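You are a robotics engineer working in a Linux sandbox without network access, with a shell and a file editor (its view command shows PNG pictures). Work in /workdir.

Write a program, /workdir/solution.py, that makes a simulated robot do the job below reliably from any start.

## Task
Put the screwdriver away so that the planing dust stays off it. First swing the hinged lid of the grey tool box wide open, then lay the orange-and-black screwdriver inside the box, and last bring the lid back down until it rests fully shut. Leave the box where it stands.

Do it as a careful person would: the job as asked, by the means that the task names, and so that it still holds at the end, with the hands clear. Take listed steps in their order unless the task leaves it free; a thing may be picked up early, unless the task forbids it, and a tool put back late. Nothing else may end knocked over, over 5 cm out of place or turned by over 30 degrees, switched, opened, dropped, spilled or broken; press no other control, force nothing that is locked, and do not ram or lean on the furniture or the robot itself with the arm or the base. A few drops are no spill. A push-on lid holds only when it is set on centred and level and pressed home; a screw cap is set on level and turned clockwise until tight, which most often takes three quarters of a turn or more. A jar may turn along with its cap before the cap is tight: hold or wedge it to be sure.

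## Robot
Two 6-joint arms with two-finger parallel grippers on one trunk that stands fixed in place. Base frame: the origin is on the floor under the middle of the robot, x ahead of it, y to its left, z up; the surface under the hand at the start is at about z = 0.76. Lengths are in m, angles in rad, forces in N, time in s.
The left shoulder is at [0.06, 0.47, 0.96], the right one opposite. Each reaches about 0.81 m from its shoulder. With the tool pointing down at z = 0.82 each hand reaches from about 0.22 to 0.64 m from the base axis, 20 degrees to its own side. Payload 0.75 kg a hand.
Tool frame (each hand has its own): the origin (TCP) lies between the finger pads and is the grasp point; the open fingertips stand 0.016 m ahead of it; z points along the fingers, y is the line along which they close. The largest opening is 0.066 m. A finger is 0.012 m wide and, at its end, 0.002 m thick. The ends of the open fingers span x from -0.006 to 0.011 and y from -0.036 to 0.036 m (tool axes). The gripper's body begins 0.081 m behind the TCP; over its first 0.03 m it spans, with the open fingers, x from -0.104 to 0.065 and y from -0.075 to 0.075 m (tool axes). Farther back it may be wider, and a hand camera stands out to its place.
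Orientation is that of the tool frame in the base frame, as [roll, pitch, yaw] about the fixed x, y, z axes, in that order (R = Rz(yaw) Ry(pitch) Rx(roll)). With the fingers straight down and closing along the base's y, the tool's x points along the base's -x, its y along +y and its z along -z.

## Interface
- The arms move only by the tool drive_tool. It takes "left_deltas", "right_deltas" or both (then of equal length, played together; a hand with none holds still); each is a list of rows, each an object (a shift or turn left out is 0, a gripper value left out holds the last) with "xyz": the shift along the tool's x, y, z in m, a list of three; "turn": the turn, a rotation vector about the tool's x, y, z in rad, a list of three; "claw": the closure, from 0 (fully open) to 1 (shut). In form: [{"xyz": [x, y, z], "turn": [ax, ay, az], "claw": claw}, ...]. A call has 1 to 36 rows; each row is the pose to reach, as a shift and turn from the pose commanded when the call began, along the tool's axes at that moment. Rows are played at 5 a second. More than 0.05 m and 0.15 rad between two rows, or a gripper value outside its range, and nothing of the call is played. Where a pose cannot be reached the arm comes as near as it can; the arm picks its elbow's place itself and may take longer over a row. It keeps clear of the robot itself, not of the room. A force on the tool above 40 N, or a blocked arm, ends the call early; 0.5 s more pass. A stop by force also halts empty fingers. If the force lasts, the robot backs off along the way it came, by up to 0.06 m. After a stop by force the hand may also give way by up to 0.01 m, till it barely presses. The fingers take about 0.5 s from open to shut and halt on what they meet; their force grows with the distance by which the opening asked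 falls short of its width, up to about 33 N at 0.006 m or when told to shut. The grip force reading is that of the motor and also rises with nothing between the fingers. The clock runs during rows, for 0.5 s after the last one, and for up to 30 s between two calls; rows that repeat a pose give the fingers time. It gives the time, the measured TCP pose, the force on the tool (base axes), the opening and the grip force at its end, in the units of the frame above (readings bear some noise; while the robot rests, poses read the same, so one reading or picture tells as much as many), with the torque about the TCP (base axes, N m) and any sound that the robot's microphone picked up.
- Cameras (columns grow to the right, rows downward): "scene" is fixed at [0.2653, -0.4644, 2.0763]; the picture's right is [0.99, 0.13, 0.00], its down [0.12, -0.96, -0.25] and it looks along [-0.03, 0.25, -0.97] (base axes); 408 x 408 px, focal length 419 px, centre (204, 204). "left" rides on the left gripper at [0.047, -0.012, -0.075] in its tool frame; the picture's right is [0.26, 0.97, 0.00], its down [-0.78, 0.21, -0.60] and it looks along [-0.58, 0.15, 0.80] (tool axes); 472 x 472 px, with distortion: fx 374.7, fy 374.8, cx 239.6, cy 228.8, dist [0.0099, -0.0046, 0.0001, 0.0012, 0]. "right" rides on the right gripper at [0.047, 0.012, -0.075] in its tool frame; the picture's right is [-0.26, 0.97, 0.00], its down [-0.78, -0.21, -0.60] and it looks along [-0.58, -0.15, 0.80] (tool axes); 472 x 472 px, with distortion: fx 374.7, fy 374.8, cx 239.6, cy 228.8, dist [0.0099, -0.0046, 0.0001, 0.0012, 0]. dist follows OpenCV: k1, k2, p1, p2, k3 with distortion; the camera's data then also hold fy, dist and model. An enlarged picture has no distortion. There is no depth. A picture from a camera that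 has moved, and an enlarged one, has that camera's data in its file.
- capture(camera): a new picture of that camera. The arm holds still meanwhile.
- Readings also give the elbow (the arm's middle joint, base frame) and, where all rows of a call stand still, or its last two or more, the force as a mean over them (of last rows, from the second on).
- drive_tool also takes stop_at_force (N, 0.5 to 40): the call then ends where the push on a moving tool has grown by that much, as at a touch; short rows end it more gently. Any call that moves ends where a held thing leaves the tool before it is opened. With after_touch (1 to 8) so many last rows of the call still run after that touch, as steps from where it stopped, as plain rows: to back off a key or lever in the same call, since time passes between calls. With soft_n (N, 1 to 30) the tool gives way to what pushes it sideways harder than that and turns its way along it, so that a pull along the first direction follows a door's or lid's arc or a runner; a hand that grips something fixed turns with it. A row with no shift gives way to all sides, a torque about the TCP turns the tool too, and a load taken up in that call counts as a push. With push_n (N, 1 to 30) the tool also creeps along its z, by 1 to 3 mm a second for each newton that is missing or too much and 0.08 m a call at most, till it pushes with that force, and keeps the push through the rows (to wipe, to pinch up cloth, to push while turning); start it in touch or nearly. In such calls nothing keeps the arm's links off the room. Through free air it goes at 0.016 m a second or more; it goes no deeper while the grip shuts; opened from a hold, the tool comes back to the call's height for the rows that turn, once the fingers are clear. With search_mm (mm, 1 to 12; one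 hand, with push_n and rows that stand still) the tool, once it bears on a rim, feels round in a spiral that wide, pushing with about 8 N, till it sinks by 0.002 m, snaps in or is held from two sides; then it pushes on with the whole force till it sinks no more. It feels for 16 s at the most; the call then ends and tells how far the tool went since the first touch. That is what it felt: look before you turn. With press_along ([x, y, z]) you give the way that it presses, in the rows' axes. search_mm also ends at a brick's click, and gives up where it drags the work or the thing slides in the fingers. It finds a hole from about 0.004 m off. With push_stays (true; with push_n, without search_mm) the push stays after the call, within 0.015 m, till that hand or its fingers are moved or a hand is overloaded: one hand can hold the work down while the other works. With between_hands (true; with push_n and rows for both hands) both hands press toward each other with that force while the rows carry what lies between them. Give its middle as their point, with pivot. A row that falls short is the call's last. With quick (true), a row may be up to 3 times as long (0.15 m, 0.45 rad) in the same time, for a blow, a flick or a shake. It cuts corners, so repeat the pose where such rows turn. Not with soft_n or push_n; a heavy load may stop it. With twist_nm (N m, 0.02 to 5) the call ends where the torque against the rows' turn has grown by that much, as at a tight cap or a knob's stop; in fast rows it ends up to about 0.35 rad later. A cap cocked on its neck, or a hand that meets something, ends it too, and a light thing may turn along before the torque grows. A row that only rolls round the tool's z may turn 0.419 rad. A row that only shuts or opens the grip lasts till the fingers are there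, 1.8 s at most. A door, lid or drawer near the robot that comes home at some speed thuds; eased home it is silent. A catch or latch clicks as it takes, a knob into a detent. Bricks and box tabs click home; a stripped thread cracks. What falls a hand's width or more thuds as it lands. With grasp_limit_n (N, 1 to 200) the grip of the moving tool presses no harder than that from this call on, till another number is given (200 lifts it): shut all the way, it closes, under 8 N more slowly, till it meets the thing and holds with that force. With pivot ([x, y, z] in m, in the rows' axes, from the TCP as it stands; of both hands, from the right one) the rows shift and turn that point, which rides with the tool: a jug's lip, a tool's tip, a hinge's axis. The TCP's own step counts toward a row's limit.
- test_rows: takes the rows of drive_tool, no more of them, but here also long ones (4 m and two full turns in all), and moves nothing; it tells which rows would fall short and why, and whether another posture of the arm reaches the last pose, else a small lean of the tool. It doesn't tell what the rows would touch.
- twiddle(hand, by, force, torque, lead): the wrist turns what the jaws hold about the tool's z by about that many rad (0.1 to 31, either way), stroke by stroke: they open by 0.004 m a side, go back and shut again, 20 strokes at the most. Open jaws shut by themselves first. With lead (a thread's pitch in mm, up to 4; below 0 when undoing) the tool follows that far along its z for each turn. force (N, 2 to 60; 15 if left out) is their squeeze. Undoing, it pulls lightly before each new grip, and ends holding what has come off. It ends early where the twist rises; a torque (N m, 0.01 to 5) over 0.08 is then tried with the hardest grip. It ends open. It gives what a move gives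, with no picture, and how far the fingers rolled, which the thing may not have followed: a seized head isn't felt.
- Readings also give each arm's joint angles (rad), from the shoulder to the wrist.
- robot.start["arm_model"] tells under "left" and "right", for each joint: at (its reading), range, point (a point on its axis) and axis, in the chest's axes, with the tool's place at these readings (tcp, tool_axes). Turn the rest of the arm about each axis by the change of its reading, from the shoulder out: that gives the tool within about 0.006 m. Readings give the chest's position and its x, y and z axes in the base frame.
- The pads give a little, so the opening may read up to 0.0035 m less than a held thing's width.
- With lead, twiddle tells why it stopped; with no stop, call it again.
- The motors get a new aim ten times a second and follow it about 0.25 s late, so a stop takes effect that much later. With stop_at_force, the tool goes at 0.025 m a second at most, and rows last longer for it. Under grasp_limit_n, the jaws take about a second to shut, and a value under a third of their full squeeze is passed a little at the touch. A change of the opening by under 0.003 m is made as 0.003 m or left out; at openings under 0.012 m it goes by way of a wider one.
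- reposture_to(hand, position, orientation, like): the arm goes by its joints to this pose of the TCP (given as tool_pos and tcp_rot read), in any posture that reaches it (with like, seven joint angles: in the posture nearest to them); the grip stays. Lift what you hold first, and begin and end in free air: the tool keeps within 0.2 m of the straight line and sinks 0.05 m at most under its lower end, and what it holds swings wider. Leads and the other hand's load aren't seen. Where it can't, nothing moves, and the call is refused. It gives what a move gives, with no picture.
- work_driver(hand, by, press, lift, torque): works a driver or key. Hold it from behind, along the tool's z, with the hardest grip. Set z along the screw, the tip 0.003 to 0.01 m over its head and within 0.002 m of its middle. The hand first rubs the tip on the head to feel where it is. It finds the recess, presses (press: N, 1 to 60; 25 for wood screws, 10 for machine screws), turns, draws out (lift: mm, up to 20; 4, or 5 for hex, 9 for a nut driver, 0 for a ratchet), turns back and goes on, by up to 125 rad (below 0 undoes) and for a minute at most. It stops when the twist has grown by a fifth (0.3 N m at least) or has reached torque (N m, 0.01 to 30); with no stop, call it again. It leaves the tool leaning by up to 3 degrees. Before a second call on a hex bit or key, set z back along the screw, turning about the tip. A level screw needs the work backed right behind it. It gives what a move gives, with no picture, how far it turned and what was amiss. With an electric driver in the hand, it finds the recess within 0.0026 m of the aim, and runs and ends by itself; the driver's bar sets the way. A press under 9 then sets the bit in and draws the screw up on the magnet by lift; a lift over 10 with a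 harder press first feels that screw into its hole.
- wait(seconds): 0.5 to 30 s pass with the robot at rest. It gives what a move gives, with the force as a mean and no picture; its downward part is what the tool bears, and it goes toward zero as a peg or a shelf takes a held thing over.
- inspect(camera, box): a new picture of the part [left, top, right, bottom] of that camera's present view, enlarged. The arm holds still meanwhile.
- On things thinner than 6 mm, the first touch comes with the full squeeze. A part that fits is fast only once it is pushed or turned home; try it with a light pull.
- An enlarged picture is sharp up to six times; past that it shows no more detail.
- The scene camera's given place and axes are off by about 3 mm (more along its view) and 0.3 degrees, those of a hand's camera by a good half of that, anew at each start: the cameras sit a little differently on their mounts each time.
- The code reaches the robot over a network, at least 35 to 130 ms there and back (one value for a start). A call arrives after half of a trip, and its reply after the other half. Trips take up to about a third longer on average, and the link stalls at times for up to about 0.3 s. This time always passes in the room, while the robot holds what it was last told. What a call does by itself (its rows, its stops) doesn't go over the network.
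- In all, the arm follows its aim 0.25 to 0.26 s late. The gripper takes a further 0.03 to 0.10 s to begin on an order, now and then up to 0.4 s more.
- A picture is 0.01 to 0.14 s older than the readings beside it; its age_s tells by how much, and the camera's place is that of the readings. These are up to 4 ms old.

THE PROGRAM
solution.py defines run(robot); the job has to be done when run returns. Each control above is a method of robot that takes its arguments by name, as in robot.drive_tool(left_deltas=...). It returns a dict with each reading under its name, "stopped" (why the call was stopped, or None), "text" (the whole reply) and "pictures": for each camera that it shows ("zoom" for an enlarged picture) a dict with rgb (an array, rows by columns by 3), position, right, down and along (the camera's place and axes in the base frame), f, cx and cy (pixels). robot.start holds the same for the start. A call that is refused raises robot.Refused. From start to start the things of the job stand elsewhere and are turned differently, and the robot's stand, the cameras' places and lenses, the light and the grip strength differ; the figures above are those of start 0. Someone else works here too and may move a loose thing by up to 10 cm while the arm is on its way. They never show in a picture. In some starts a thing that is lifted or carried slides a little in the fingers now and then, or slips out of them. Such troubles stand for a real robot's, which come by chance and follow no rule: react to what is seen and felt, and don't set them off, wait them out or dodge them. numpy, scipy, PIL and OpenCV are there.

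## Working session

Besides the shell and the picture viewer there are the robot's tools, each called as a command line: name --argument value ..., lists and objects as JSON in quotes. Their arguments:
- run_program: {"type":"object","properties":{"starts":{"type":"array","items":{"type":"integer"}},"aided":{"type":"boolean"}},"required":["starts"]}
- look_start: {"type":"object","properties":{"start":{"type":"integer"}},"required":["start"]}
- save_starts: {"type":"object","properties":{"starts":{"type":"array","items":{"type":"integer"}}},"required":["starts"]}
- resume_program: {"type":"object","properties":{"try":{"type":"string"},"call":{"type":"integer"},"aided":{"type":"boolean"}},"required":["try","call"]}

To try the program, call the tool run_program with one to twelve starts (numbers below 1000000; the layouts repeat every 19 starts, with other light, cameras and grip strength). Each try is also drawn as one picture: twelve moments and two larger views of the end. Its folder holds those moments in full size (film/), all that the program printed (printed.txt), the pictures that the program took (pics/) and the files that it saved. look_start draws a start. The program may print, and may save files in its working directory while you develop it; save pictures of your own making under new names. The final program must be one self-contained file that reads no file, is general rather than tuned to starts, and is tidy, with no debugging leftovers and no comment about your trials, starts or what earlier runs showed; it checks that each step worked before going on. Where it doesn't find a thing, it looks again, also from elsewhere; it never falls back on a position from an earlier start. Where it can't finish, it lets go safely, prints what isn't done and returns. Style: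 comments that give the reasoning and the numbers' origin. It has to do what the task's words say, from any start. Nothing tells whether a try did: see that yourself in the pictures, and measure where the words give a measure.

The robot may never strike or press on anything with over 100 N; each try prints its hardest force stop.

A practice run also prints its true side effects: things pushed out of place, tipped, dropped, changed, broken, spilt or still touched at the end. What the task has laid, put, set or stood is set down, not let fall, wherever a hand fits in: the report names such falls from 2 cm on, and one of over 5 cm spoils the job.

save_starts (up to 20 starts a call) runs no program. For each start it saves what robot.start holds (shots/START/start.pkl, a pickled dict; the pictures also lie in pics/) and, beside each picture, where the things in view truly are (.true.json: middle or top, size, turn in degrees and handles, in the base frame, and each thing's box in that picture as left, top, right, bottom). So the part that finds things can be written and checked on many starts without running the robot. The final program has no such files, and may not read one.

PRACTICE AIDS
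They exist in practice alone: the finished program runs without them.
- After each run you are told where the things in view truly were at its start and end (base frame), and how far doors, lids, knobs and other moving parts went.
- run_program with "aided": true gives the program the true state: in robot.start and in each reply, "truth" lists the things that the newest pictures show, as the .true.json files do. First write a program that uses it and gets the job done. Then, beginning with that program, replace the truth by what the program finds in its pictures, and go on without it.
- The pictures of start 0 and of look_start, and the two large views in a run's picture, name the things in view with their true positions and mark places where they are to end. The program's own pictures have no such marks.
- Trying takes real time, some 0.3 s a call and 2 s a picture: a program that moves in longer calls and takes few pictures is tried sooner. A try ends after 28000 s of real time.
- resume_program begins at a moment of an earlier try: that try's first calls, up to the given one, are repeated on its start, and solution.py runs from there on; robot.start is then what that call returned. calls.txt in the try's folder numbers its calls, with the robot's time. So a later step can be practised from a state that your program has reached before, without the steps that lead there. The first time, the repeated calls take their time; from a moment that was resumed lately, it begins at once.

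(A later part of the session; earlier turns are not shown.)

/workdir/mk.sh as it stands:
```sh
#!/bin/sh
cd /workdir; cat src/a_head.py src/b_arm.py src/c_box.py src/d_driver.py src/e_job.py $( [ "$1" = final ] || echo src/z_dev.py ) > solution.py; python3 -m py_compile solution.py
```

```bash
cd /workdir; sed -n 420,810p src/e_job.py; cat src/z_dev.py src/z_drop.py; cat st.sh lg.sh seg.sh
```

```text
    left, right = rig.left, rig.right
    if lid > 90:
        for hand in (left, right):
            see_end(hand, WIDE_OPEN)
        rig.drive({right: right.aim_for(*under_lid(rig, 88, 0.1)), left: left.aim_for(*behind_lid(115, 0.1))},
                  claw=SHUT)
        left.reach(*behind_lid(115))
        right.reach(*under_lid(rig, 88))
        carry_lid(rig, (93, 85, 77, 69, 61, 53, 45))
        left.go(*behind_lid(62, 0.1))
        rig.clicked = False
        lower_lid(rig, 45)
        withdraw(right)
        left.go(*end_view(left), claw=OPEN)
        withdraw(left)
    if see_front(left) or not rig.clicked:
        press_home(left)
        if see_seam(left):
            raise Unfinished("the lid's catch did not take")


# ---------------------------------------------------------------- the screwdriver

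# The handle's middle and the tip's heading in the box frame, and whether it lies in the box.
Sighting = collections.namedtuple("Sighting", "middle yaw inside")
# The hand on the handle, in degrees: turned about the vertical, leaning toward the camera's side
# (the butt, when it is not turned) and rolled to the side.
Hold = collections.namedtuple("Hold", "twist lean roll")

# The gripper's body and the backs of its fingers, in tool axes.
GRIPPER = np.array([[x, y, z] for x in np.linspace(-0.104, 0.065, 7) for y in np.linspace(-0.075, 0.075, 5)
                    for z in (-0.081, -0.11, -0.14)]
                   + [[x, y, -0.04] for x in (-0.015, 0.015) for y in (-0.05, 0.05)])
PLATFORM_X, PLATFORM_Z = 0.18, 0.83    # the front edge of the robot's own platform, in the base frame
GRIP_DEPTH = 0.005    # the handle's axis beyond the TCP when the fingertips are 4 mm over the table
CARRY_Z = 0.22        # the shaft clears the rim even when it droops by 35 degrees
# From so far behind and above the handle, both orange parts show between the fingers.
LOOK_OFFSETS = vec(-0.1, 0, 0.2), vec(-0.05, 0, 0.11), vec(-0.04, 0, 0.055)


def over_box(point):
    """Within the outline of the box's foot, which is 7 mm smaller than its rim."""
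    return abs(point[0]) < HALF_WIDTH - 0.007 and abs(point[1]) < HALF_LENGTH - 0.007


def clearance(rig, pos, rot, inside):
    """How far the gripper stays from the table, the platform, the open lid and the box's walls."""
    points = pos + GRIPPER @ rot.T
    platform = ((rig.box_pos + points @ rig.box_rot.T)[:, ::2] - [PLATFORM_X, PLATFORM_Z]).max(1)
    lid = (np.abs(on_lid(points, -WIDE_OPEN) - [0, 0, 0.16]) - [HALF_WIDTH, HALF_LENGTH, 0.04]).max(1)
    aside = (np.abs(points[:, :2]) - [HALF_WIDTH, HALF_LENGTH]).max(1) * (-1 if inside else 1)
    return np.min([points[:, 2], platform, lid, np.maximum(aside, points[:, 2] - RIM_Z)])


def grasp_pose(seen, hold):
    rot = about_z(seen.yaw + hold.twist) @ about_x(hold.roll) @ about_y(-hold.lean) @ top_down(0)
    return seen.middle - GRIP_DEPTH * rot[:, 2], rot


def stretch(rig):
    """From 0 for a box near the right shoulder to 1 for one at the end of the arm's reach."""
    spot = rig.box_pos + rig.box_rot @ vec(0, -0.1, 0)
    return np.interp(np.linalg.norm((spot - rig.right.kinematics.points[1])[:2]), [0.52, 0.6], [0, 1])


def laying_pose(rig, lean=0):
    """The screwdriver along the box's floor, tip to the left. The gripper's body dips under the
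    rim, so it goes in the middle of the box's width and keeps off the end wall. A far box is in
    reach only with a lean of 15 degrees; the handle pivots in the jaws as it lands."""
    lean = np.clip(lean, 15 * stretch(rig), 18)
    room = 0.065 / np.cos(np.radians(lean)) + 0.1 * np.tan(np.radians(lean)) + 0.04 - 0.018 * stretch(rig)
    return grasp_pose(Sighting(vec(0, room - HALF_LENGTH, FLOOR_Z + AXIS_Z), 90, True), Hold(0, lean, 0))


def screwdriver_from_above(rig):
    """A sighting by the scene camera, or None. The orange parts are only a few pixels wide, so the
    table is searched in enlarged squares of half a metre."""
    photo = rig.photo("scene")
    for y in (-0.4, -0.1, -0.65, 0.2, 0.5):
        local = (rig.box_pos + [0, y, 0] - photo.pos) @ photo.rot
        half = min(0.25 * photo.focal[0] / local[2], min(photo.rgb.shape[:2]) / 2)
        middle = np.clip(photo.pixels(local), half, np.subtract(photo.rgb.shape[1::-1], half))
        square = np.r_[middle - half, middle + half].astype(int).tolist()
        zoom = Photo(rig.call("inspect", camera="scene", box=square)["pictures"]["zoom"])
        found = fit_screwdriver(zoom, TABLE_Z + AXIS_Z, 0.002)
        if found:
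            middle = rig.box_rot.T @ (found[0] - rig.box_pos)
            return Sighting(middle, heading(rig.box_rot.T @ found[1]), over_box(middle))
    return None


def screwdriver_from_hand(hand):
    """The same by a hand's camera, as that hand must go to meet it."""
    photo = hand.rig.photo(hand.side)
    doubt = 0.01 + 0.05 * hand.pos[2]    # the camera's tilt is uncertain, too
    found = fit_screwdriver(photo, TABLE_Z + AXIS_Z - hand.error_pos[2], doubt)
    if not found:
        return None
    to_box = hand.rig.box_rot.T @ hand.error_rot
    middle, eye = hand.pos + (np.array([found[0], photo.pos]) - hand.read_pos) @ to_box.T
    # From afar the place may be 5 cm off, but what has been seen does not lie behind a wall.
    hidden = BoxEdges.walled_off(eye, np.array([[*middle[:2], 2 * AXIS_Z]]), FLOOR_Z, RIM_Z)[0]
    return Sighting(middle, heading(to_box @ found[1]), over_box(middle) and not hidden)


def screwdriver_from_around(rig):
    """The same from several sides, for when the box or its lid hides it from the scene camera."""
    hand = rig.right
    for yaw, facing in ((-30, 70), (15, 15), (45, 45), (50, -45)):
        hand.hover(yaw, facing)
        hand.grip(OPEN)
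        seen = screwdriver_from_hand(hand)
        if seen:
            return seen
    hand.park()
    return None


def wrist_angle(hand, pos, rot):
    """The last joint's angle at this pose of the box frame, or None if the arm cannot take the pose
    or rise from it. With the fingers down it is the arm's heading less the camera's."""
    pos, rot = hand.as_read(pos, rot)
    slew = hand.kinematics.slew(pos, rot)
    angles = [slew, 0.5, 1.5, 0, 1.1, (slew - np.radians(heading(rot[:, 0]))) % (2 * np.pi) - np.pi]
    for height in (0.1, 0):
        angles, miss = hand.kinematics.inverse(pos + height * UP, rot, angles)
        if miss > 0.001:
            return None
    return angles[5]


def plan_hold(rig, seen, wrist=None):
    """The plainest hold that keeps the gripper off the box and is in the arm's reach, if need be
    within a quarter turn of the angle `wrist`. The last joint lacks 20 degrees of a full turn; a
    twist makes up for them, as the closing jaws turn the handle. Next to a wall, where a rolled
    hand lacks more, the handle can be taken from its other end."""
    def cost(hold):
        # 30 mm cover the hand's errors; a millimetre less counts as much as two degrees more.
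        lack = max(0.03 - clearance(rig, *grasp_pose(seen, hold), seen.inside), 0)
        return np.linalg.norm([2000 * lack, hold.lean - best_lean, hold.roll]) + min(2 * abs(hold.twist), 45)

    best_lean = 15 * stretch(rig)
    tilts = [(lean, roll) for lean in range(-27, 37, 3) for roll in range(-33, 34, 3) if np.hypot(lean, roll) < 40]
    twists = [0, -10, 10, -20, 20]
    if not seen.inside and cost(Hold(0, 0, 0)) > 30:
        twists.append(180)
    for hold in sorted((Hold(twist, *tilt) for twist in twists for tilt in tilts), key=cost):
        pos, rot = grasp_pose(seen, hold)
        angle = wrist_angle(rig.right, pos, rot) if clearance(rig, pos, rot, seen.inside) > 0 else None
        if angle is not None and (wrist is None or abs(angle - wrist) < np.pi / 2):
            return hold
    raise Unfinished("the hand cannot get at the screwdriver")


def viewpoint(rig, seen, hold, offset):
    """The pose for a look at the handle; nearer to it if the lid is in the way."""
    pos, rot = grasp_pose(seen, hold)
    axes = about_z(seen.yaw + hold.twist) @ about_x(hold.roll) @ about_y(-hold.lean / 2)
    for share in (1, 0.75, 0.5):
        view = pos + axes @ (offset * [share, 1, 1])
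        if (rig.box_pos + rig.box_rot @ view)[0] < PLATFORM_X + 0.065:
            view[2] = max(view[2], PLATFORM_Z - TABLE_Z + TIP + 0.025)
        if clearance(rig, view, rot, seen.inside) > 0.02:
            break
    return view, rot


def close_in(rig, seen):
    """Come down over the handle, looking again at each height, as someone may have moved it.
    Returns the last sighting and the hold for it."""
    hand = rig.right
    hand.forget()
    hold = plan_hold(rig, seen)
    pos, rot = grasp_pose(seen, hold)
    hand.swing_to(*hand.as_read(pos + [0, 0, 0.24], rot))
    for offset in LOOK_OFFSETS:
        last = offset is LOOK_OFFSETS[-1]
        for _ in range(3):
            view = viewpoint(rig, seen, hold, offset)
            if not last and clearance(rig, *view, seen.inside) < 0.005:
                break
            hand.go(*view, claw=OPEN)
            again = screwdriver_from_hand(hand)
            if not again and last:
                raise Unfinished("the screwdriver is not where it was seen")
            if not again:
                break
            moved = np.linalg.norm(again.middle - seen.middle)
            seen = again._replace(inside=seen.inside)
            hold = plan_hold(rig, seen, hand.angles[5])
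            if moved < 0.02 + 0.1 * offset[2]:
                break
    return seen, hold


def touch_down(hand, pos, rot, way):
    """Go down along `way`, through `pos`, until the hand bears on something. Joint friction holds it
    back by 3 mm at most, so a command that leads by 7 mm moves it on and presses with under 20 N."""
    for _ in range(20):
        before = hand.pos
        if not hand.arrive(pos + way * ((before - pos) @ way + 0.007 + hand.lead[2]), rot, step=0.006):
            break
        if before[2] - hand.pos[2] < 0.001 or hand.pos[2] < pos[2] - 0.02:
            break


def move_jaws(hand, claw):
    """Fingertips that press on a surface jam as they move."""
    for _ in range(3):
        hand.ease_off()
        if hand.grip(claw):
            break


def take_hold(hand, pos, rot):
    """Bring the jaws down on both sides of the screwdriver until they touch the table, for the
    deepest hold, and shut them. At 54 mm they leave the handle 10 mm a side and keep off most of
    what lies next to it. False if they met something on the way."""
    above = pos - 0.055 * rot[:, 2]
    hand.go(vec(*above[:2], max(above[2], hand.pos[2])), rot, claw=NARROW)
    hand.restate_aim()
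    hand.reach(above, rot)
    touch_down(hand, pos, rot, rot[:, 2])
    if hand.pos[2] > pos[2] + 0.011 + 0.012 * abs(rot[2, 1]):    # a rolled hand stands on one finger
        hand.reach(above, rot, within=0.01)
        return False
    move_jaws(hand, SHUT)
    return True


def holds_handle(hand):
    return 0.018 < hand.gap < 0.042    # it is 24 to 34 mm thick


def lower(hand, pos, rot):
    """Lower the screwdriver until it bears on what is under it. True if that is near the pose; a
    handle that has slid in the jaws bears up to 2 cm early."""
    hand.restate_aim()
    if hand.pos[2] > pos[2] + 0.06:
        hand.go(pos + [0, 0, 0.06], rot, step=0.012)
    touch_down(hand, pos, rot, -UP)
    return hand.pos[2] < pos[2] + 0.028


def let_go(hand, pos, rot):
    move_jaws(hand, NARROW)
    hand.go(pos + [0, 0, 0.11], rot, step=0.015)


def set_aside(hand, shift):
    pos, rot = hand.pos + shift, hand.rot
    hand.go(pos + [0, 0, 0.03], rot, step=0.01)
    lower(hand, pos, rot)
    let_go(hand, pos, rot)


def pick_up(rig, seen):
    """Take the handle so that it can be laid in the box; returns the sighting and the hold.
    A screwdriver that lies against something is only moved clear of it, for the next attempt."""
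    hand = rig.right
    seen, hold = close_in(rig, seen)
    pos, rot = grasp_pose(seen, hold)
    if take_hold(hand, pos, rot):
        if hold.twist != 180:
            return seen, hold
        core = vec(HALF_WIDTH - 0.04, HALF_LENGTH - 0.04, 1)
        set_aside(hand, 0.08 * unit(pos - np.clip(pos, -core, core)))    # there any hold has room
        raise Unfinished("the screwdriver first had to be taken away from the box's wall")
    # Beside a plank only the thin shaft leaves room for a finger. One comes down 8 mm from its
    # root, first on the side away from the robot.
    along, across, _ = about_z(seen.yaw).T
    for away in sorted((across, -across), key=lambda way: way[0]):
        root = pos + 0.08 * along + 0.019 * away
        if clearance(rig, root + 0.03 * away, rot, seen.inside) > 0.01 and take_hold(hand, root, rot):
            set_aside(hand, 0.03 * away)
            raise Unfinished("the screwdriver first had to be drawn away from what it lay against")
    raise Unfinished("the fingers did not get down beside the screwdriver")


def carry_into_box(rig, seen, pos, rot):
    """Turn beside the box, where the shaft sweeps clear of the lid and the robot, go in and set the
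    screwdriver down. A far box is in reach only low down, so the way in slopes."""
    hand = rig.right
    # The turn is counted by the joints, so that it goes the way that the wrist can follow.
    to_go = 90 + heading(rig.box_rot[:, 0]) - np.degrees(hand.angles[0] - hand.angles[5])
    to_go -= np.clip(to_go, -40, 40)
    # The hand leaves the way it came; a shaft that reaches under the open lid is first drawn out.
    clear = hand.pos - 0.06 * hand.rot[:, 2]
    tip = seen.middle + about_z(seen.yaw) @ vec(TIP_PLACE, 0, 0)
    if tip[0] > HALF_WIDTH - 0.03 and not seen.inside:
        clear[1] += np.sign(clear[1]) * max(HALF_LENGTH + 0.04 - abs(tip[1]), 0)
    route = [(point, hand.rot) for point in (hand.pos, clear, vec(*clear[:2], CARRY_Z))]
    route += [(vec(-0.04, -0.33, CARRY_Z), about_z(-angle) @ rot)
              for angle in np.linspace(to_go, 0, int(abs(to_go) / 120) + 2)]
    route += [(vec(0, pos[1] + y, z), rot) for y, z in ((-0.04, 0.175), (0, 0.13), (0, 0.11))]
    passed = 1
    while passed < len(route) and holds_handle(hand) and hand.arrive(*route[passed], step=0.02):
        passed += 1
    over_middle = passed == len(route) and np.linalg.norm((hand.pos - pos)[:2]) < 0.015
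    if over_middle and holds_handle(hand) and lower(hand, pos, rot) and holds_handle(hand):
        let_go(hand, pos, rot)
        return
    trouble = "the hand did not get down into the box" if holds_handle(hand) else "the handle slipped"
    if hand.gap > 0.003:    # whatever the jaws still hold goes back the way it came
        for waypoint in route[passed - 1:0:-1]:
            hand.go(*waypoint, step=0.02)
        lower(hand, *route[0])
        let_go(hand, *route[0])
    raise Unfinished(trouble)


def look_into_box(hand, pos, rot):
    """From behind the laying pose the camera sees most of the floor, and the rim around it."""
    hand.go(pos + rot @ vec(0.05, 0, -0.17), rot, claw=OPEN)
    look(hand, [WIDE_OPEN])
    seen = screwdriver_from_hand(hand)
    return seen if seen and seen.inside and seen.middle[2] < RIM_Z / 2 else None


def stow_screwdriver(rig, attempt):
    hand = rig.right
    # The handle will block the camera, so the hand's error over the box is measured beforehand.
    pos, rot = laying_pose(rig)
    come_to_see(hand, vec(0, -0.2, 0.24), rot, vec(-0.02, -0.13, 0.06), [WIDE_OPEN])
    seen = look_into_box(hand, pos, rot)
    error = hand.error_pos, hand.error_rot
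    withdraw(hand)
    # After a failure the other camera has the first word.
    finders = (screwdriver_from_above, screwdriver_from_around)[::-1 if attempt % 2 else 1]
    seen = seen or finders[0](rig) or finders[1](rig)
    if not seen:
        raise Unfinished("the screwdriver was not found")
    # One that has fallen into the box is picked up and laid anew, while there are attempts to spare.
    if seen.inside and (rig.laid or attempt >= ATTEMPTS - 2):
        if not rig.laid:
            print("The screwdriver fell into the box and could not be picked up again.")
        return
    seen, hold = pick_up(rig, seen)
    hand.error_pos, hand.error_rot = error
    pos, rot = laying_pose(rig, hold.lean)
    carry_into_box(rig, seen, pos, rot)
    rig.laid = True
    if not look_into_box(hand, pos, rot):
        raise Unfinished("the screwdriver was not seen to lie in the box")


# ---------------------------------------------------------------- the job

STEPS = OPEN_LID, STOW, SHUT_LID = "open the lid", "lay the screwdriver in the box", "shut the lid"
ATTEMPTS = 8


def run(robot):
    """Each step starts with a look at how things stand and ends with both hands parked, so a step
    that fails can simply be begun again."""
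    rig = Rig(robot)
    step, failures, corrections = OPEN_LID, dict.fromkeys(STEPS, 0), 0
    while step and failures[step] < ATTEMPTS:
        try:
            lid = locate_box(rig)
            if step == OPEN_LID:
                if lid < 90:
                    open_lid(rig)
                step = STOW
            elif step == STOW:
                if lid < 90:
                    step = OPEN_LID
                    raise Unfinished("the lid did not stay open")
                if drift(rig) > 0.012 and corrections < 2:
                    corrections += 1
                    put_back(rig)
                else:
                    rig.touched = False
                    stow_screwdriver(rig, failures[step])
                    step = SHUT_LID
            else:
                shut_lid(rig, lid)
                step = None
        except (Unfinished, robot.Refused) as trouble:
            print(f"Trying to {step}: {trouble}.")
            failures[step] += 1
        for hand in (rig.right, rig.left):
            with contextlib.suppress(robot.Refused):    # the next look at the box tries again
                withdraw(hand)
    if step:
        print("Not done:", "; ".join(STEPS[STEPS.index(step):]) + ".")
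    else:
        print("The screwdriver lies in the tool box and the lid is shut.")


import pickle, traceback
np.set_printoptions(precision=4, suppress=True, linewidth=250)
import builtins
DEV = open('dev.txt', 'w')
def say(*a): builtins.print(*a); builtins.print(*a, file=DEV, flush=True)
def note(*a): builtins.print(*a, file=DEV, flush=True)
RAW = {}; LOG = []; TRUTH = {}; FITS = []; PULL = [None]
_call = Rig.call
def _logged(self, control, **kw):
    try: r = _call(self, control, **kw)
    except Exception as e: note('   !! refused', control, str(e)[:150]); raise
    for t in r.get('truth') or []: TRUTH[t['name']] = t
    import sys
    f = sys._getframe(1); st = []
    while f: st.append(f.f_code.co_name); f = f.f_back
    st = [s for s in st if s not in ('drive', 'go', 'shift', 'reach', 'photo', 'grip', '<module>', 'wrapped', 'both', 'arrive', '_logged')][:2]
    LOG.append((control, kw, r, dict(box=(self.box_pos, self.box_rot), where=st, **{h.side: (h.error_pos, h.error_rot, h.aim_pos, h.aim_rot) for h in (self.left, self.right)})))
    s = ''
    if control in ('drive_tool', 'reposture_to') and self.box_pos is not None:
        for h in (self.left, self.right):
            if h.side + '_deltas' in kw or kw.get('hand') == h.side:
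                s += ' %s %s p%.0f lag %s F %s g%.1f' % (h.side[0], (h.pos * 1000).round().astype(int), -np.degrees(np.arcsin(h.rot[2, 2])), ((h.aim_pos - h.read_pos) * 1000).round().astype(int), np.round(h.reading('force')).astype(int), h.gap * 1000)
        b, l, d = (TRUTH.get(n) for n in ('tool box', 'tool box lid', 'cross screwdriver'))
        if b and l: s += ' | box %s %d t%d lid %.1f' % (b['centre'][:2], b['yaw'], b['tilt'], l['now'])
        if d and any('screw' in x or 'carry_into' in x or 'close_in' in x or 'take_' in x or 'touch' in x or 'set_as' in x for x in st): s += ' sd %s y%d t%d' % ((self.box_rot.T @ (np.array(d['handles'][0]) - self.box_pos) * 1000).round().astype(int), d['yaw'], d['tilt'])
        note(len(LOG), st[0] + s)
    if r.get('stopped') or 'out of reach' in r['text']: note('   !!', len(LOG), (r['stopped'] or [l for l in r['text'].split('\n') if 'out of reach' in l][0])[:200])
    for l in r['text'].split('\n'):
        if any(w in l for w in ('sound', 'hear', 'click', 'thud')): note('   ))', len(LOG), l[:120])
    return r
Rig.call = _logged
_refine = BoxFit.refine
def _r(self, *a, **k):
    out = _refine(self, *a, **k); FITS.append(out); return out
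BoxFit.refine = _r
def _wrap(name, show):
    fn = RAW[name] = globals()[name]
    def wrapped(*a, **k):
        FITS.clear(); out = fn(*a, **k); note('   ..', len(LOG), name, show(out, *a)); return out
    globals()[name] = wrapped
def _fit(out, *a):
    sc, sh, x = max(FITS, key=lambda f: f[0]); l = TRUTH.get('tool box lid')
    shut = max([f[0] for f in FITS if abs(f[2][6]) < 0.3], default=0); opn = max([f[0] for f in FITS if abs(f[2][6]) >= 0.3], default=0)
    return '[%.0f/%.0f] ' % (shut, opn) + 'score %.0f share %.2f %s %s lid %.1f (%s)' % (sc, sh, (x[:3] * 1000).round(1), np.degrees(x[3:6]).round(1), x[6], l and l['now'])
_wrap('sight', _fit); _wrap('box_in_photo', lambda o, *a: ' '.join('%.0f/%.2f' % max([f[:2] for f in FITS if (f[2][6] > 50) == k]) for k in (False, True)) + ' ' + str(o and (o[0][:2], round(heading(o[1][:, 0]), 1), round(o[2]))))
for _n in ('screwdriver_from_above', 'screwdriver_from_hand'): _wrap(_n, lambda o, *a: o and ((o[0] * 1000).round(1), round(o[1]), bool(o[2])))
_wrap('plan_hold', lambda o, *a: tuple(o))
print = say
_run = run
def run(robot):
    for t in robot.start.get('truth') or []: TRUTH[t['name']] = t
    try: _run(robot)
    except SystemExit: pass
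    except Exception: traceback.print_exc(); print(traceback.format_exc())
    finally: pickle.dump([('start', {}, robot.start, {})] + LOG, open('log.pkl', 'wb'))
_watch = Hook.watch
def _w(self):
    out = _watch(self); note('      watch risen %.1f lid %.1f creep %.1f,%.0f' % (self.risen, self.lid, self.creep * 1000, self.spot[1] * 1000)); return out
Hook.watch = _w

def _stepwrap(name):
    fn = globals()[name]
    def wrapped(rig, *a):
        b, l = TRUTH.get('tool box'), TRUTH.get('tool box lid')
        note('== %s call %d t %.0f' % (name, len(LOG), rig.readings['time_s']), b and 'box %s %s lid %s' % (b['centre'][:2], b['yaw'], l['now']))
        return fn(rig, *a)
    globals()[name] = wrapped
for _n in ('open_lid', 'put_back', 'stow_screwdriver', 'shut_lid'): _stepwrap(_n)

# dev only: let go once on purpose, to exercise the recovery
_holds = holds_handle; DROP = {}
def holds_handle(hand):
    if 'rng' not in DROP:
        DROP['rng'] = np.random.default_rng(int(hand.rig.robot.start['pictures']['scene']['rgb'].sum())); DROP['rng'].random(); DROP['inside'] = INSIDE
    g = DROP['rng']
    if 'done' not in DROP and _holds(hand) and abs(heading(-hand.rot[:, 0]) - 90) < 12 and hand.pos[2] > 0.15 and np.linalg.norm(hand.pos[:2] - ([0, -0.13] if DROP['inside'] else [-0.04, -0.33])) < 0.04:
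        DROP['done'] = 1
        if DROP['inside']: hand.go(vec(g.uniform(-0.05, 0.02), -0.13, 0.16), hand.rot)
        else:
            rot = about_z(g.choice([-1, 1]) * g.uniform(90, 100)) @ hand.rot
            hand.go(vec(-0.02, -0.33, 0.22), rot); hand.go(vec(-0.02, -0.255, 0.2), rot); hand.go(vec(-0.02, -0.255, 0.08), rot)
        say('DEV DROP', DROP['inside']); hand.grip(OPEN); hand.grip(SHUT)
    return _holds(hand)
#!/bin/sh
# st.sh run : one-line summary per start
for d in $(ls -d runs/$1_* | sort -t t -k3 -n); do echo "$d: $(grep -c 'at 40 N' $d/dev.txt) stops, $(grep -c refused $d/dev.txt) refused, pushes $(grep -c 'push_body_down r.*g6[56]' $d/dev.txt) | $(grep '^== \|^Trying\|^Not' $d/dev.txt | sed -e 's/== //; s/ call [0-9]* t [0-9]* box//; s/ lid [-0-9.]*$//; s/_screwdriver//; s/_lid//; s/Trying to [^:]*://' | tr '\n' ' ')"; done
#!/bin/sh
# lg.sh run fromcall tocall [width]: compact dev log
awk -v a=$2 -v b=$3 '{n=$1+0; if(n>0)c=n; if(c>=a&&c<=b)print}' runs/$1/dev.txt | grep -v " sight" | sed -e 's/ g66.0//; s/ g65.[0-9]//; s/ g0.0//; s/push_body_down/pbd/; s/\[ */[/g; s/  */ /g; s/ (the readings are from.*//; s/: the force on the tool passed its limit//; s/| box \[/|[/; s/ lid 105.0//; s/screwdriver/sd/g' | awk '/^ watch/{printf " |%s %s %s", $3,$5,$7; next} {printf "\n%s", $0} END{print ""}' | cut -c1-${4:-200}
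#!/bin/sh
# seg.sh run pattern nth before after
n=$(grep -n "$2" runs/$1/dev.txt | sed -n "$3p" | cut -d: -f1); sed -n "$((n-$4)),$((n+$5))p" runs/$1/dev.txt | grep -v " sight" | sed -e 's/\[ */[/g; s/  */ /g; s/ lid 105.0//; s/| box //; s/screwdriver/sd/g; s/carry_into_box/cib/; s/ (the readings are from.*//; s/approached as far as the arm can//; s/array//' | cut -c1-${6:-150}
```

```bash
cd /workdir; ./mk.sh; echo "INSIDE = True" >> solution.py; cat src/z_drop.py >> solution.py; python3 -m py_compile solution.py
```

```text
(no output)
```

run_program --starts '[115,122,126,130,135,139]' --aided true

```text
start 115: the program ran to its end; ended at 743 s after 559 calls; force stops 0; side effects: tool box was pushed out of place; picture: runs/065_start115/film.png
truly, at the start (base frame, m): tool box lid middle [0.332, 0.064, 0.927], turned to -0.0 degrees (shut 0.0, open 105.0); cross screwdriver middle [0.373, -0.444, 0.775], turned -98.0 degrees; tool box middle [0.333, 0.064, 0.821], turned -81.0 degrees
truly, at the end (base frame, m): tool box lid middle [0.353, 0.136, 0.931], turned to 2.3 degrees (shut 0.0, open 105.0); cross screwdriver middle [0.373, -0.444, 0.775], turned -98.0 degrees; tool box middle [0.352, 0.135, 0.822], turned -75.0 degrees
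truly, parts that move: tool box lid turns from 0 (shut) to 105 (open) degrees: -0 at the start, -0 to 27.6 on the way, 2.3 at the end
Trying to open the lid: the left hand was stopped on its way to the tool box.
Trying to open the lid: the left hand was stopped on its way to the tool box.
Trying to open the lid: the left hand was stopped on its way to the tool box.
Trying to open the lid: the left hand was stopped on its way to the tool box.
Trying to open the lid: the left hand was stopped on its way to the tool box.
Trying to open the lid: the left hand was stopped on its way to the tool box.
Trying to open the lid: the left hand was stopped on its way to the tool box.
Trying to open the lid: the left hand was stopped on its way to the tool box.
Not done: open the lid; lay the screwdriver in the box; shut the lid.

start 122: the program ran to its end; ended at 395 s after 278 calls; force stops 1, the hardest at 45 N; side effects: screwdriver was dropped, not set down; cross screwdriver was let fall 12 cm into its place; picture: runs/065_start122/film.png
truly, at the start (base frame, m): tool box lid middle [0.364, -0.022, 0.927], turned to -0.0 degrees (shut 0.0, open 105.0); cross screwdriver middle [0.313, -0.323, 0.775], turned -18.0 degrees; tool box middle [0.365, -0.022, 0.821], turned -87.0 degrees
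truly, at the end (base frame, m): tool box lid middle [0.367, -0.02, 0.927], turned to -0.0 degrees (shut 0.0, open 105.0); cross screwdriver middle [0.355, -0.061, 0.779], turned 92.0 degrees; tool box middle [0.368, -0.02, 0.821], turned -87.0 degrees
truly, parts that move: tool box lid turns from 0 (shut) to 105 (open) degrees: -0 at the start, -0 to 105 on the way, -0 at the end
DEV DROP True
Trying to lay the screwdriver in the box: the handle slipped.
The screwdriver lies in the tool box and the lid is shut.

start 126: the program ran to its end; ended at 482 s after 322 calls; force stops 2, the hardest at 57 N; side effects: screwdriver was dropped, not set down; cross screwdriver was let fall 14 cm into its place; picture: runs/065_start126/film.png
truly, at the start (base frame, m): tool box lid middle [0.304, 0.051, 0.927], turned to -0.0 degrees (shut 0.0, open 105.0); cross screwdriver middle [0.287, -0.301, 0.775], turned -33.0 degrees; tool box middle [0.305, 0.051, 0.821], turned -91.0 degrees
truly, at the end (base frame, m): tool box lid middle [0.3, 0.056, 0.927], turned to -0.0 degrees (shut 0.0, open 105.0); cross screwdriver middle [0.313, 0.018, 0.772], turned 87.0 degrees; tool box middle [0.301, 0.056, 0.822], turned -90.0 degrees
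truly, parts that move: tool box lid turns from 0 (shut) to 105 (open) degrees: -0 at the start, -0 to 105 on the way, -0 at the end
DEV DROP True
Trying to lay the screwdriver in the box: the handle slipped.
Trying to lay the screwdriver in the box: the hand did not get down into the box.
Trying to lay the screwdriver in the box: the hand cannot get at the screwdriver.
The screwdriver lies in the tool box and the lid is shut.

start 130: the program ran to its end; ended at 395 s after 285 calls; force stops 0; side effects: screwdriver was dropped, not set down; cross screwdriver was let fall 12 cm into its place; picture: runs/065_start130/film.png
truly, at the start (base frame, m): tool box lid middle [0.372, 0.025, 0.927], turned to -0.0 degrees (shut 0.0, open 105.0); cross screwdriver middle [0.326, -0.273, 0.775], turned 152.0 degrees; tool box middle [0.373, 0.025, 0.821], turned -90.0 degrees
truly, at the end (base frame, m): tool box lid middle [0.375, 0.031, 0.927], turned to -0.0 degrees (shut 0.0, open 105.0); cross screwdriver middle [0.374, -0.012, 0.777], turned 95.0 degrees; tool box middle [0.376, 0.031, 0.822], turned -89.0 degrees
truly, parts that move: tool box lid turns from 0 (shut) to 105 (open) degrees: -0 at the start, -0 to 105 on the way, -0 at the end
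DEV DROP True
Trying to lay the screwdriver in the box: the handle slipped.
The screwdriver lies in the tool box and the lid is shut.

start 135: the program ran to its end; ended at 466 s after 316 calls; force stops 0; side effects: screwdriver was dropped, not set down; cross screwdriver was let fall 8 cm into its place; picture: runs/065_start135/film.png
truly, at the start (base frame, m): tool box lid middle [0.363, 0.057, 0.927], turned to -0.0 degrees (shut 0.0, open 105.0); cross screwdriver middle [0.422, -0.384, 0.775], turned -98.0 degrees; tool box middle [0.364, 0.057, 0.821], turned -86.0 degrees
truly, at the end (base frame, m): tool box lid middle [0.363, 0.053, 0.927], turned to -0.0 degrees (shut 0.0, open 105.0); cross screwdriver middle [0.365, 0.015, 0.779], turned 94.0 degrees; tool box middle [0.364, 0.053, 0.822], turned -86.0 degrees
truly, parts that move: tool box lid turns from 0 (shut) to 105 (open) degrees: -0 at the start, -0 to 105 on the way, -0 at the end
DEV DROP True
Trying to lay the screwdriver in the box: the handle slipped.
Trying to lay the screwdriver in the box: the handle slipped.
The screwdriver lies in the tool box and the lid is shut.

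start 139: the program ran to its end; ended at 398 s after 286 calls; force stops 0; side effects: screwdriver was dropped, not set down; cross screwdriver was let fall 13 cm into its place; picture: runs/065_start139/film.png
truly, at the start (base frame, m): tool box lid middle [0.402, -0.038, 0.927], turned to -0.0 degrees (shut 0.0, open 105.0); cross screwdriver middle [0.331, -0.413, 0.775], turned -62.0 degrees; tool box middle [0.403, -0.038, 0.821], turned -91.0 degrees
truly, at the end (base frame, m): tool box lid middle [0.404, -0.036, 0.927], turned to -0.0 degrees (shut 0.0, open 105.0); cross screwdriver middle [0.392, -0.081, 0.779], turned 88.0 degrees; tool box middle [0.405, -0.036, 0.822], turned -92.0 degrees
truly, parts that move: tool box lid turns from 0 (shut) to 105 (open) degrees: -0 at the start, -0 to 105 on the way, -0 at the end
DEV DROP True
Trying to lay the screwdriver in the box: the handle slipped.
The screwdriver lies in the tool box and the lid is shut.
```

```bash
cd /workdir; ./st.sh 065; ./lg.sh 065_start115 1 175 170
```

```text
runs/065_start115: 0 stops, 0 refused, pushes 2 | open [0.333, 0.064] -81.0  the left hand was stopped on its way to the tool box. open [0.343, 0.071] -79.0  the left hand was stopped on its way to the tool box. open [0.345, 0.081] -79.0  the left hand was stopped on its way to the tool box. open [0.347, 0.084] -79.0  the left hand was stopped on its way to the tool box. open [0.346, 0.088] -79.0  the left hand was stopped on its way to the tool box. open [0.333, 0.097] -78.0  the left hand was stopped on its way to the tool box. open [0.343, 0.112] -77.0  the left hand was stopped on its way to the tool box. open [0.345, 0.125] -76.0  the left hand was stopped on its way to the tool box. Not done: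 open the lid; lay the screwdriver in the box; shut the lid. 
runs/065_start122: 0 stops, 0 refused, pushes 1 | open [0.365, -0.022] -87.0 put_back [0.376, -0.019] -84.0 stow [0.363, -0.023] -88.0  the handle slipped. stow [0.363, -0.023] -88.0 shut [0.366, -0.022] -87.0 
runs/065_start126: 1 stops, 0 refused, pushes 1 | open [0.305, 0.051] -91.0 put_back [0.313, 0.065] -91.0 stow [0.301, 0.052] -91.0  the handle slipped. stow [0.301, 0.052] -91.0  the hand did not get down into the box. stow [0.301, 0.052] -91.0  the hand cannot get at the screwdriver. stow [0.299, 0.055] -90.0 shut [0.299, 0.055] -90.0 
runs/065_start130: 0 stops, 0 refused, pushes 1 | open [0.373, 0.025] -90.0 put_back [0.384, 0.031] -88.0 stow [0.373, 0.027] -90.0  the handle slipped. stow [0.373, 0.027] -90.0 shut [0.374, 0.028] -90.0 
runs/065_start135: 0 stops, 0 refused, pushes 2 | open [0.364, 0.057] -86.0 put_back [0.371, 0.081] -86.0 stow [0.363, 0.056] -86.0  the handle slipped. stow [0.363, 0.056] -86.0  the handle slipped. stow [0.363, 0.056] -86.0 shut [0.363, 0.056] -86.0 
runs/065_start139: 0 stops, 0 refused, pushes 1 | open [0.403, -0.038] -91.0 put_back [0.415, -0.034] -88.0 stow [0.402, -0.039] -92.0  the handle slipped. stow [0.402, -0.039] -92.0 shut [0.402, -0.039] -92.0 

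4 swing r [-70 -294 334] p43 lag [-159 -455 66] F [0 -2 6] |[0.333, 0.064] -81 t0 lid -0.0
5 come_to_see r [-67 -280 198] p42 lag [-3 0 -2] F [1 -2 7] |[0.333, 0.064] -81 t0 lid -0.0
7 swing l [-203 -12 372] p11 lag [21 678 28] F [6 22 -6] |[0.333, 0.064] -81 t0 lid -0.0
8 come_to_see l [-188 -8 201] p6 lag [2 -1 -2] F [-2 -3 4] |[0.333, 0.064] -81 t0 lid -0.0
10 see_seam l [-156 -10 171] p6 lag [2 -1 7] F [-2 -5 1] |[0.333, 0.064] -81 t0 lid -0.0
12 see_seam l [-135 -10 164] p5 lag [3 -1 10] F [-2 -10 -2] |[0.333, 0.064] -81 t0 lid -0.0
14 open_lid r [-71 -258 176] p42 lag [-1 1 0] F [2 -1 7] |[0.333, 0.064] -81 t0 lid -0.0
16 __init__ l [-130 -9 161] p6 lag [1 -3 4] F [0 12 5] |[0.333, 0.064] -81 t0 lid -0.0
18 __init__ l [-130 -11 152] p6 lag [0 -2 6] F [2 15 5] |[0.333, 0.064] -81 t0 lid -0.0
20 __init__ l [-119 -13 152] p6 lag [1 0 7] F [-2 -7 1] |[0.333, 0.064] -81 t0 lid -0.0
22 __init__ l [-118 -14 151] p6 lag [2 0 7] F [-4 -8 2] |[0.333, 0.064] -81 t0 lid -0.0
24 __init__ l [-117 -14 150] p6 lag [4 1 8] F [-6 -9 1] |[0.333, 0.064] -81 t0 lid -0.0
26 __init__ l [-117 -15 150] p6 lag [6 2 9] F [-8 -8 0] |[0.334, 0.064] -81 t0 lid -0.0
28 __init__ l [-116 -15 149] p6 lag [7 2 9] F [-6 -11 -2] |[0.336, 0.064] -81 t0 lid -0.0
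30 step l [-115 -17 151] p6 lag [4 -1 19] F [-3 8 -4] |[0.338, 0.065] -80 t0 lid -0.0
31 step l [-115 -19 153] p6 lag [4 -2 28] F [-3 -5 -11] |[0.339, 0.064] -80 t0 lid -0.0
32 step l [-114 -20 158] p6 lag [3 -4 34] F [-2 -2 -16] |[0.34, 0.064] -80 t0 lid 0.1
33 step l [-112 -22 163] p6 lag [1 -4 39] F [0 2 -18] |[0.341, 0.063] -80 t1 lid 0.1 |1.1 -0.0 0.0,-17
35 step l [-110 -25 173] p6 lag [0 -4 41] F [3 0 -19] |[0.34, 0.061] -79 t4 lid 0.1 |3.6 -0.0 0.0,-18
37 pbd r [-55 -235 166] p42 lag [1 3 3] F [-10 -6 0] |[0.339, 0.061] -79 t4 lid 0.1 |3.9 -0.0 0.0,-17
39 pbd r [-55 -224 157] p42 lag [-2 5 3] F [0 -10 9] |[0.339, 0.061] -79 t4 lid 0.1
40 pbd r [-55 -222 156] p42 lag [-3 9 3] F [-4 -14 8] |[0.339, 0.063] -79 t4 lid 0.1
41 pbd l [-110 -24 174] p6 lag [0 -5 40] F [-2 -7 -20] r [-55 -220 156] p42 lag [-3 8 0] F [-3 -14 10] |[0.339, 0.065] -79 t4 lid 0.2 |3.9 0.0 0.2,-20
43 pbd l [-112 -27 184] p6 lag [1 -2 30] F [0 0 -10] r [-59 -214 152] p42 lag [2 3 2] F [-4 -4 5] |[0.342, 0.067] -79 t0 lid 6.8 |6.6 6.0 1.4,-24
45 pbd r [-58 -214 150] p42 lag [2 1 7] F [-3 0 -1] |[0.342, 0.067] -79 t0 lid 7.0
46 pbd r [-56 -249 154] p42 lag [0 0 14] F [11 7 -8] |[0.342, 0.067] -79 t0 lid 7.2
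47 pbd r [-70 -257 175] p42 lag [0 0 13] F [13 6 -4] |[0.342, 0.067] -79 t0 lid 7.4 |7.3 7.2 1.7,-25
49 step l [-110 -27 198] p6 lag [2 1 27] F [-4 -13 -10] |[0.342, 0.067] -79 t0 lid 10.6 |10.5 11.2 1.0,-26
51 step l [-107 -27 211] p6 lag [2 3 25] F [-2 -21 -10] |[0.342, 0.067] -79 t0 lid 14.1 |14.0 14.9 2.9,-25
53 step l [-105 -25 212] p6 lag [4 5 23] F [-2 -21 -9] |[0.342, 0.067] -79 t0 lid 14.7 |14.5 15.4 2.2,-23
55 step l [-104 -23 213] p6 lag [4 6 23] F [-4 -22 -8] |[0.342, 0.067] -79 t0 lid 15.0 |14.6 15.7 1.0,-21
58 open_lid r [-61 -242 179] p8 lag [4 0 4] F [-10 -1 5] |[0.343, 0.067] -79 t0 lid 15.1
59 open_lid r [-59 -227 151] p7 lag [3 2 3] F [-8 -4 6] |[0.343, 0.067] -79 t0 lid 15.1
60 open_lid r [-60 -185 144] p8 lag [2 3 4] F [-9 -8 6] |[0.343, 0.067] -79 t0 lid 15.2
61 open_lid l [-123 -18 219] p6 lag [-1 -1 17] F [2 7 -4] |[0.343, 0.068] -79 t0 lid 14.9
62 open_lid r [-57 -184 152] p9 lag [4 3 22] F [5 0 -16] |[0.343, 0.068] -79 t0 lid 18.0
63 open_lid r [-54 -184 168] p8 lag [3 3 24] F [0 -4 -16] |[0.342, 0.069] -79 t0 lid 23.8
64 withdraw l [-180 -19 230] p6 lag [-3 0 5] F [4 16 2] |[0.342, 0.069] -79 t0 lid 24.2
65 withdraw l [-183 -23 259] p5 lag [-1 4 26] F [2 0 -8] |[0.342, 0.069] -79 t0 lid 24.4
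66 withdraw l [-185 70 439] p5 lag [-1 11 17] F [1 0 -6] |[0.342, 0.069] -79 t0 lid 24.7
67 swing l [-65 655 390] p88 lag [4 -581 82] F [2 3 -7] |[0.342, 0.069] -79 t0 lid 25.1
68 swing l [-83 342 309] p12 lag [-37 309 91] F [8 8 2] |[0.342, 0.069] -79 t0 lid 25.3
69 come_to_see l [-85 321 237] p12 lag [1 -12 -56] F [-3 1 15] |[0.342, 0.069] -79 t0 lid 25.3
 !! 69 left hand out of reach, approached as far as the arm can: row 4 (row 4: the arm would meet the robot's body; short by 0.028 m and 0.0 rad)
70 lower_lid r [-56 -183 173] p7 lag [-1 2 5] F [1 -1 4] |[0.342, 0.069] -79 t0 lid 25.4
71 lower_lid r [-62 -183 148] p8 lag [1 1 4] F [-2 -2 4] |[0.343, 0.071] -79 t0 lid 15.9
72 lower_lid r [-62 -186 140] p8 lag [4 -1 6] F [-5 -1 6] |[0.343, 0.071] -79 t0 lid 12.7
73 lower_lid r [-58 -198 138] p8 lag [2 -2 6] F [0 1 4] |[0.343, 0.071] -79 t0 lid 9.0
74 lower_lid r [-60 -209 135] p8 lag [1 -1 6] F [-2 2 3] |[0.343, 0.071] -79 t0 lid 5.5
75 lower_lid r [-60 -218 134] p8 lag [1 -2 6] F [4 5 0] |[0.343, 0.071] -79 t0 lid 3.3
76 lower_lid r [-61 -243 132] p8 lag [2 -2 13] F [9 4 -10] |[0.343, 0.071] -79 t0 lid 2.3
Trying to open the lid: the left hand was stopped on its way to the tool box.
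77 withdraw r [-61 -301 132] p8 lag [2 -3 13] F [6 3 -12] |[0.343, 0.071] -79 t0 lid 2.3
78 withdraw r [-57 -304 278] p7 lag [-3 -1 15] F [0 2 -9] |[0.343, 0.071] -79 t0 lid 2.3
79 swing r [-302 -719 390] p88 lag [203 460 -96] F [3 -3 -8] |[0.343, 0.071] -79 t0 lid 2.3
80 withdraw l [-85 320 236] p12 lag [-10 58 1] F [0 -2 10] |[0.343, 0.071] -79 t0 lid 2.3
 !! 80 left hand out of reach, approached as far as the arm can: row 1 (row 1: the arm would meet the robot's body; short by 0.015 m and 0.0 rad)
81 withdraw l [-89 318 273] p12 lag [4 3 7] F [3 0 -10] |[0.343, 0.071] -79 t0 lid 2.3
82 swing l [-67 649 396] p89 lag [38 -327 -116] F [-3 -9 -8] |[0.343, 0.071] -79 t0 lid 2.3
 .. 83 box_in_photo 45/0.60 26/0.41 (array([0.3344, 0.0694]), np.float64(11.5), 0)
== open_lid call 83 t 110 box [0.343, 0.071] -79.0 lid 2.3
84 swing r [-70 -295 334] p42 lag [-179 -461 66] F [0 -1 6] |[0.343, 0.071] -79 t0 lid 2.3
85 come_to_see r [-70 -280 195] p42 lag [0 1 1] F [2 -1 6] |[0.343, 0.071] -79 t0 lid 2.3
87 swing l [-202 -12 371] p11 lag [8 677 28] F [6 22 -5] |[0.343, 0.071] -79 t0 lid 2.3
88 come_to_see l [-186 -8 198] p6 lag [-1 -1 2] F [-1 -4 4] |[0.343, 0.071] -79 t0 lid 2.3
90 see_seam l [-159 -11 174] p6 lag [2 0 7] F [-2 -7 1] |[0.343, 0.071] -79 t0 lid 2.3
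92 see_seam l [-133 -10 162] p6 lag [1 0 11] F [-2 -9 -2] |[0.343, 0.071] -79 t0 lid 2.3
94 open_lid r [-70 -258 177] p42 lag [1 1 1] F [1 -1 7] |[0.343, 0.071] -79 t0 lid 2.3
96 __init__ l [-130 -8 162] p6 lag [0 -3 12] F [0 10 -1] |[0.343, 0.071] -79 t0 lid 2.3
98 __init__ l [-120 -8 161] p6 lag [2 -2 14] F [-2 -13 -5] |[0.343, 0.071] -79 t0 lid 2.3
100 __init__ l [-118 -8 160] p6 lag [1 -1 14] F [-1 -13 -6] |[0.343, 0.071] -79 t0 lid 2.3
102 __init__ l [-116 -8 160] p6 lag [2 -1 15] F [-4 -15 -5] |[0.343, 0.071] -79 t0 lid 2.3
104 __init__ l [-116 -8 160] p5 lag [4 0 15] F [-6 -14 -4] |[0.343, 0.071] -79 t0 lid 2.3
106 __init__ l [-115 -8 160] p5 lag [6 1 15] F [-7 -15 -5] |[0.343, 0.071] -79 t0 lid 2.3
108 __init__ l [-115 -8 160] p5 lag [8 2 15] F [-7 -16 -5] |[0.344, 0.071] -79 t0 lid 2.3
110 __init__ l [-113 -9 160] p5 lag [8 2 15] F [-8 -15 -4] |[0.346, 0.071] -79 t0 lid 2.3
112 step l [-106 -11 163] p6 lag [1 -3 22] F [-1 2 -7] |[0.346, 0.071] -79 t0 lid 2.3
113 step l [-105 -13 169] p6 lag [1 -2 27] F [-1 -8 -12] |[0.346, 0.071] -79 t0 lid 3.5 |2.7 3.3 0.0,-24
115 step l [-104 -9 184] p6 lag [-1 0 23] F [0 -20 -12] |[0.346, 0.071] -79 t0 lid 7.7 |6.9 7.1 0.0,-19
117 step l [-103 -7 192] p6 lag [0 2 25] F [0 -14 -11] |[0.346, 0.071] -79 t0 lid 10.0 |9.1 10.5 0.0,-11
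119 step l [-102 -7 203] p6 lag [1 2 26] F [1 -14 -11] |[0.346, 0.071] -79 t0 lid 12.8 |12.0 13.5 0.0,-9
121 step l [-99 -7 214] p6 lag [0 2 25] F [0 -17 -11] |[0.346, 0.071] -79 t0 lid 16.2 |15.2 0.0 0.0,-7
123 pbd r [-52 -227 201] p40 lag [3 1 4] F [-12 -6 0] |[0.346, 0.071] -79 t0 lid 16.4 |15.3 0.0 0.0,-8
125 pbd r [-55 -219 192] p41 lag [-2 6 3] F [1 -6 5] |[0.346, 0.072] -79 t0 lid 16.5
126 pbd r [-56 -215 189] p41 lag [-1 7 6] F [-8 -13 4] |[0.345, 0.075] -79 t0 lid 16.6
127 pbd l [-98 -6 215] p6 lag [0 1 24] F [-1 -6 -8] r [-57 -212 188] p41 lag [0 6 4] F [-6 -11 5] |[0.345, 0.076] -79 t0 lid 16.5 |15.5 -0.0 0.0,-13
129 pbd l [-98 -6 215] p6 lag [0 0 24] F [-1 -3 -9] r [-56 -212 186] p41 lag [-1 6 3] F [-2 -8 7] |[0.345, 0.076] -79 t0 lid 16.5 |15.5 -0.0 0.0,-14
131 pbd l [-98 -6 215] p6 lag [0 0 24] F [-1 -1 -9] r [-55 -211 184] p41 lag [-2 6 2] F [0 -8 7] |[0.345, 0.077] -79 t0 lid 16.6 |15.6 -0.0 0.0,-15
133 pbd l [-98 -6 215] p6 lag [0 -1 24] F [0 -2 -9] r [-55 -209 182] p41 lag [-2 5 1] F [3 -6 9] |[0.345, 0.077] -79 t0 lid 16.6 |15.6 -0.0 0.0,-16
135 pbd l [-98 -6 216] p6 lag [0 -1 23] F [1 -1 -8] r [-55 -207 179] p40 lag [-2 4 1] F [0 -7 6] |[0.345, 0.078] -79 t0 lid 16.7 |15.7 0.0 0.0,-16
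137 pbd l [-98 -6 216] p6 lag [0 -1 23] F [0 3 -9] r [-54 -205 176] p40 lag [-2 3 1] F [2 -5 7] |[0.345, 0.078] -79 t0 lid 16.8 |15.8 17.4 0.0,-18
139 pbd r [-55 -212 175] p40 lag [0 -1 6] F [0 2 1] |[0.345, 0.078] -79 t0 lid 16.9
140 pbd r [-55 -248 176] p40 lag [0 0 15] F [13 7 -6] |[0.345, 0.078] -79 t0 lid 17.1
141 pbd r [-70 -259 177] p42 lag [-1 2 12] F [14 5 -3] |[0.345, 0.078] -79 t0 lid 17.2 |16.1 17.8 0.0,-18
144 open_lid r [-58 -241 185] p8 lag [1 0 1] F [2 2 7] |[0.345, 0.078] -79 t0 lid 17.4
145 open_lid r [-62 -227 152] p8 lag [3 2 3] F [-8 -5 7] |[0.345, 0.078] -79 t0 lid 17.5
146 open_lid r [-61 -185 149] p8 lag [4 3 3] F [-9 -6 6] |[0.345, 0.078] -79 t0 lid 17.6
147 open_lid l [-121 -7 226] p6 lag [-2 -1 13] F [2 10 -3] |[0.343, 0.078] -79 t0 lid 16.9
148 open_lid r [-56 -184 151] p9 lag [5 3 23] F [1 -3 -16] |[0.345, 0.08] -79 t0 lid 17.8
149 open_lid r [-53 -184 170] p8 lag [2 2 23] F [4 1 -16] |[0.344, 0.08] -79 t0 lid 24.6
150 withdraw l [-179 -6 233] p6 lag [-3 -2 6] F [4 17 3] |[0.344, 0.08] -79 t0 lid 24.9
151 withdraw l [-181 -9 261] p5 lag [-2 1 25] F [1 1 -8] |[0.344, 0.08] -79 t0 lid 25.0
152 withdraw l [-185 83 440] p5 lag [1 10 14] F [2 0 -8] |[0.344, 0.08] -79 t0 lid 25.2
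153 swing l [-60 649 397] p90 lag [14 -569 74] F [-2 -8 -11] |[0.344, 0.08] -79 t0 lid 25.6
154 swing l [-83 342 308] p12 lag [-38 306 92] F [8 8 0] |[0.344, 0.08] -79 t0 lid 25.7
155 come_to_see l [-85 324 239] p12 lag [1 -16 -57] F [0 3 14] |[0.344, 0.08] -79 t0 lid 25.8
 !! 155 left hand out of reach, approached as far as the arm can: row 3 (row 3: the arm would meet the robot's body; short by 0.003 m and 0.0 rad)
156 lower_lid r [-55 -184 173] p7 lag [-2 2 5] F [2 -1 4] |[0.344, 0.08] -79 t0 lid 24.9
157 lower_lid r [-62 -184 147] p8 lag [1 2 4] F [0 -3 4] |[0.345, 0.081] -79 t0 lid 15.6
158 lower_lid r [-62 -186 142] p8 lag [3 -1 6] F [-5 -1 4] |[0.345, 0.081] -79 t0 lid 13.4
159 lower_lid r [-59 -199 138] p8 lag [1 0 5] F [1 3 1] |[0.345, 0.081] -79 t0 lid 9.4
160 lower_lid r [-60 -208 136] p8 lag [1 -1 4] F [1 3 3] |[0.345, 0.081] -79 t0 lid 6.6
161 lower_lid r [-60 -218 134] p8 lag [1 -2 4] F [1 3 3] |[0.345, 0.081] -79 t0 lid 4.3
162 lower_lid r [-60 -244 132] p8 lag [1 -1 11] F [8 4 -6] |[0.345, 0.081] -79 t0 lid 2.3
Trying to open the lid: the left hand was stopped on its way to the tool box.
163 withdraw r [-61 -303 131] p8 lag [2 -1 12] F [7 3 -10] |[0.345, 0.081] -79 t0 lid 2.3
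164 withdraw r [-60 -304 276] p8 lag [1 0 16] F [0 0 -9] |[0.345, 0.081] -79 t0 lid 2.3
165 swing r [-335 -714 390] p88 lag [205 468 -92] F [2 -2 -8] |[0.345, 0.081] -79 t0 lid 2.3
166 withdraw l [-85 323 237] p12 lag [-12 58 1] F [1 0 9] |[0.345, 0.081] -79 t0 lid 2.3
 !! 166 left hand out of reach, approached as far as the arm can: row 1 (row 1: the arm would meet the robot's body; short by 0.015 m and 0.0 rad)
167 withdraw l [-87 322 275] p12 lag [2 2 5] F [1 2 -9] |[0.345, 0.081] -79 t0 lid 2.3
168 swing l [-60 646 396] p89 lag [40 -322 -116] F [-2 -10 -9] |[0.345, 0.081] -79 t0 lid 2.3
 .. 169 box_in_photo 48/0.61 25/0.40 (array([0.3364, 0.0804]), np.float64(11.3), 0)
== open_lid call 169 t 214 box [0.345, 0.081] -79.0 lid 2.3
170 swing r [-70 -295 333] p42 lag [-179 -472 67] F [0 -1 6] |[0.345, 0.081] -79 t0 lid 2.3
171 come_to_see r [-72 -283 197] p42 lag [2 4 -1] F [1 -2 6] |[0.345, 0.081] -79 t0 lid 2.3
173 swing l [-203 -14 378] p12 lag [6 668 22] F [6 22 -6] |[0.345, 0.081] -79 t0 lid 2.3
174 come_to_see l [-186 -7 198] p6 lag [0 -2 2] F [-2 -3 4] |[0.345, 0.081] -79 t0 lid 2.3
```

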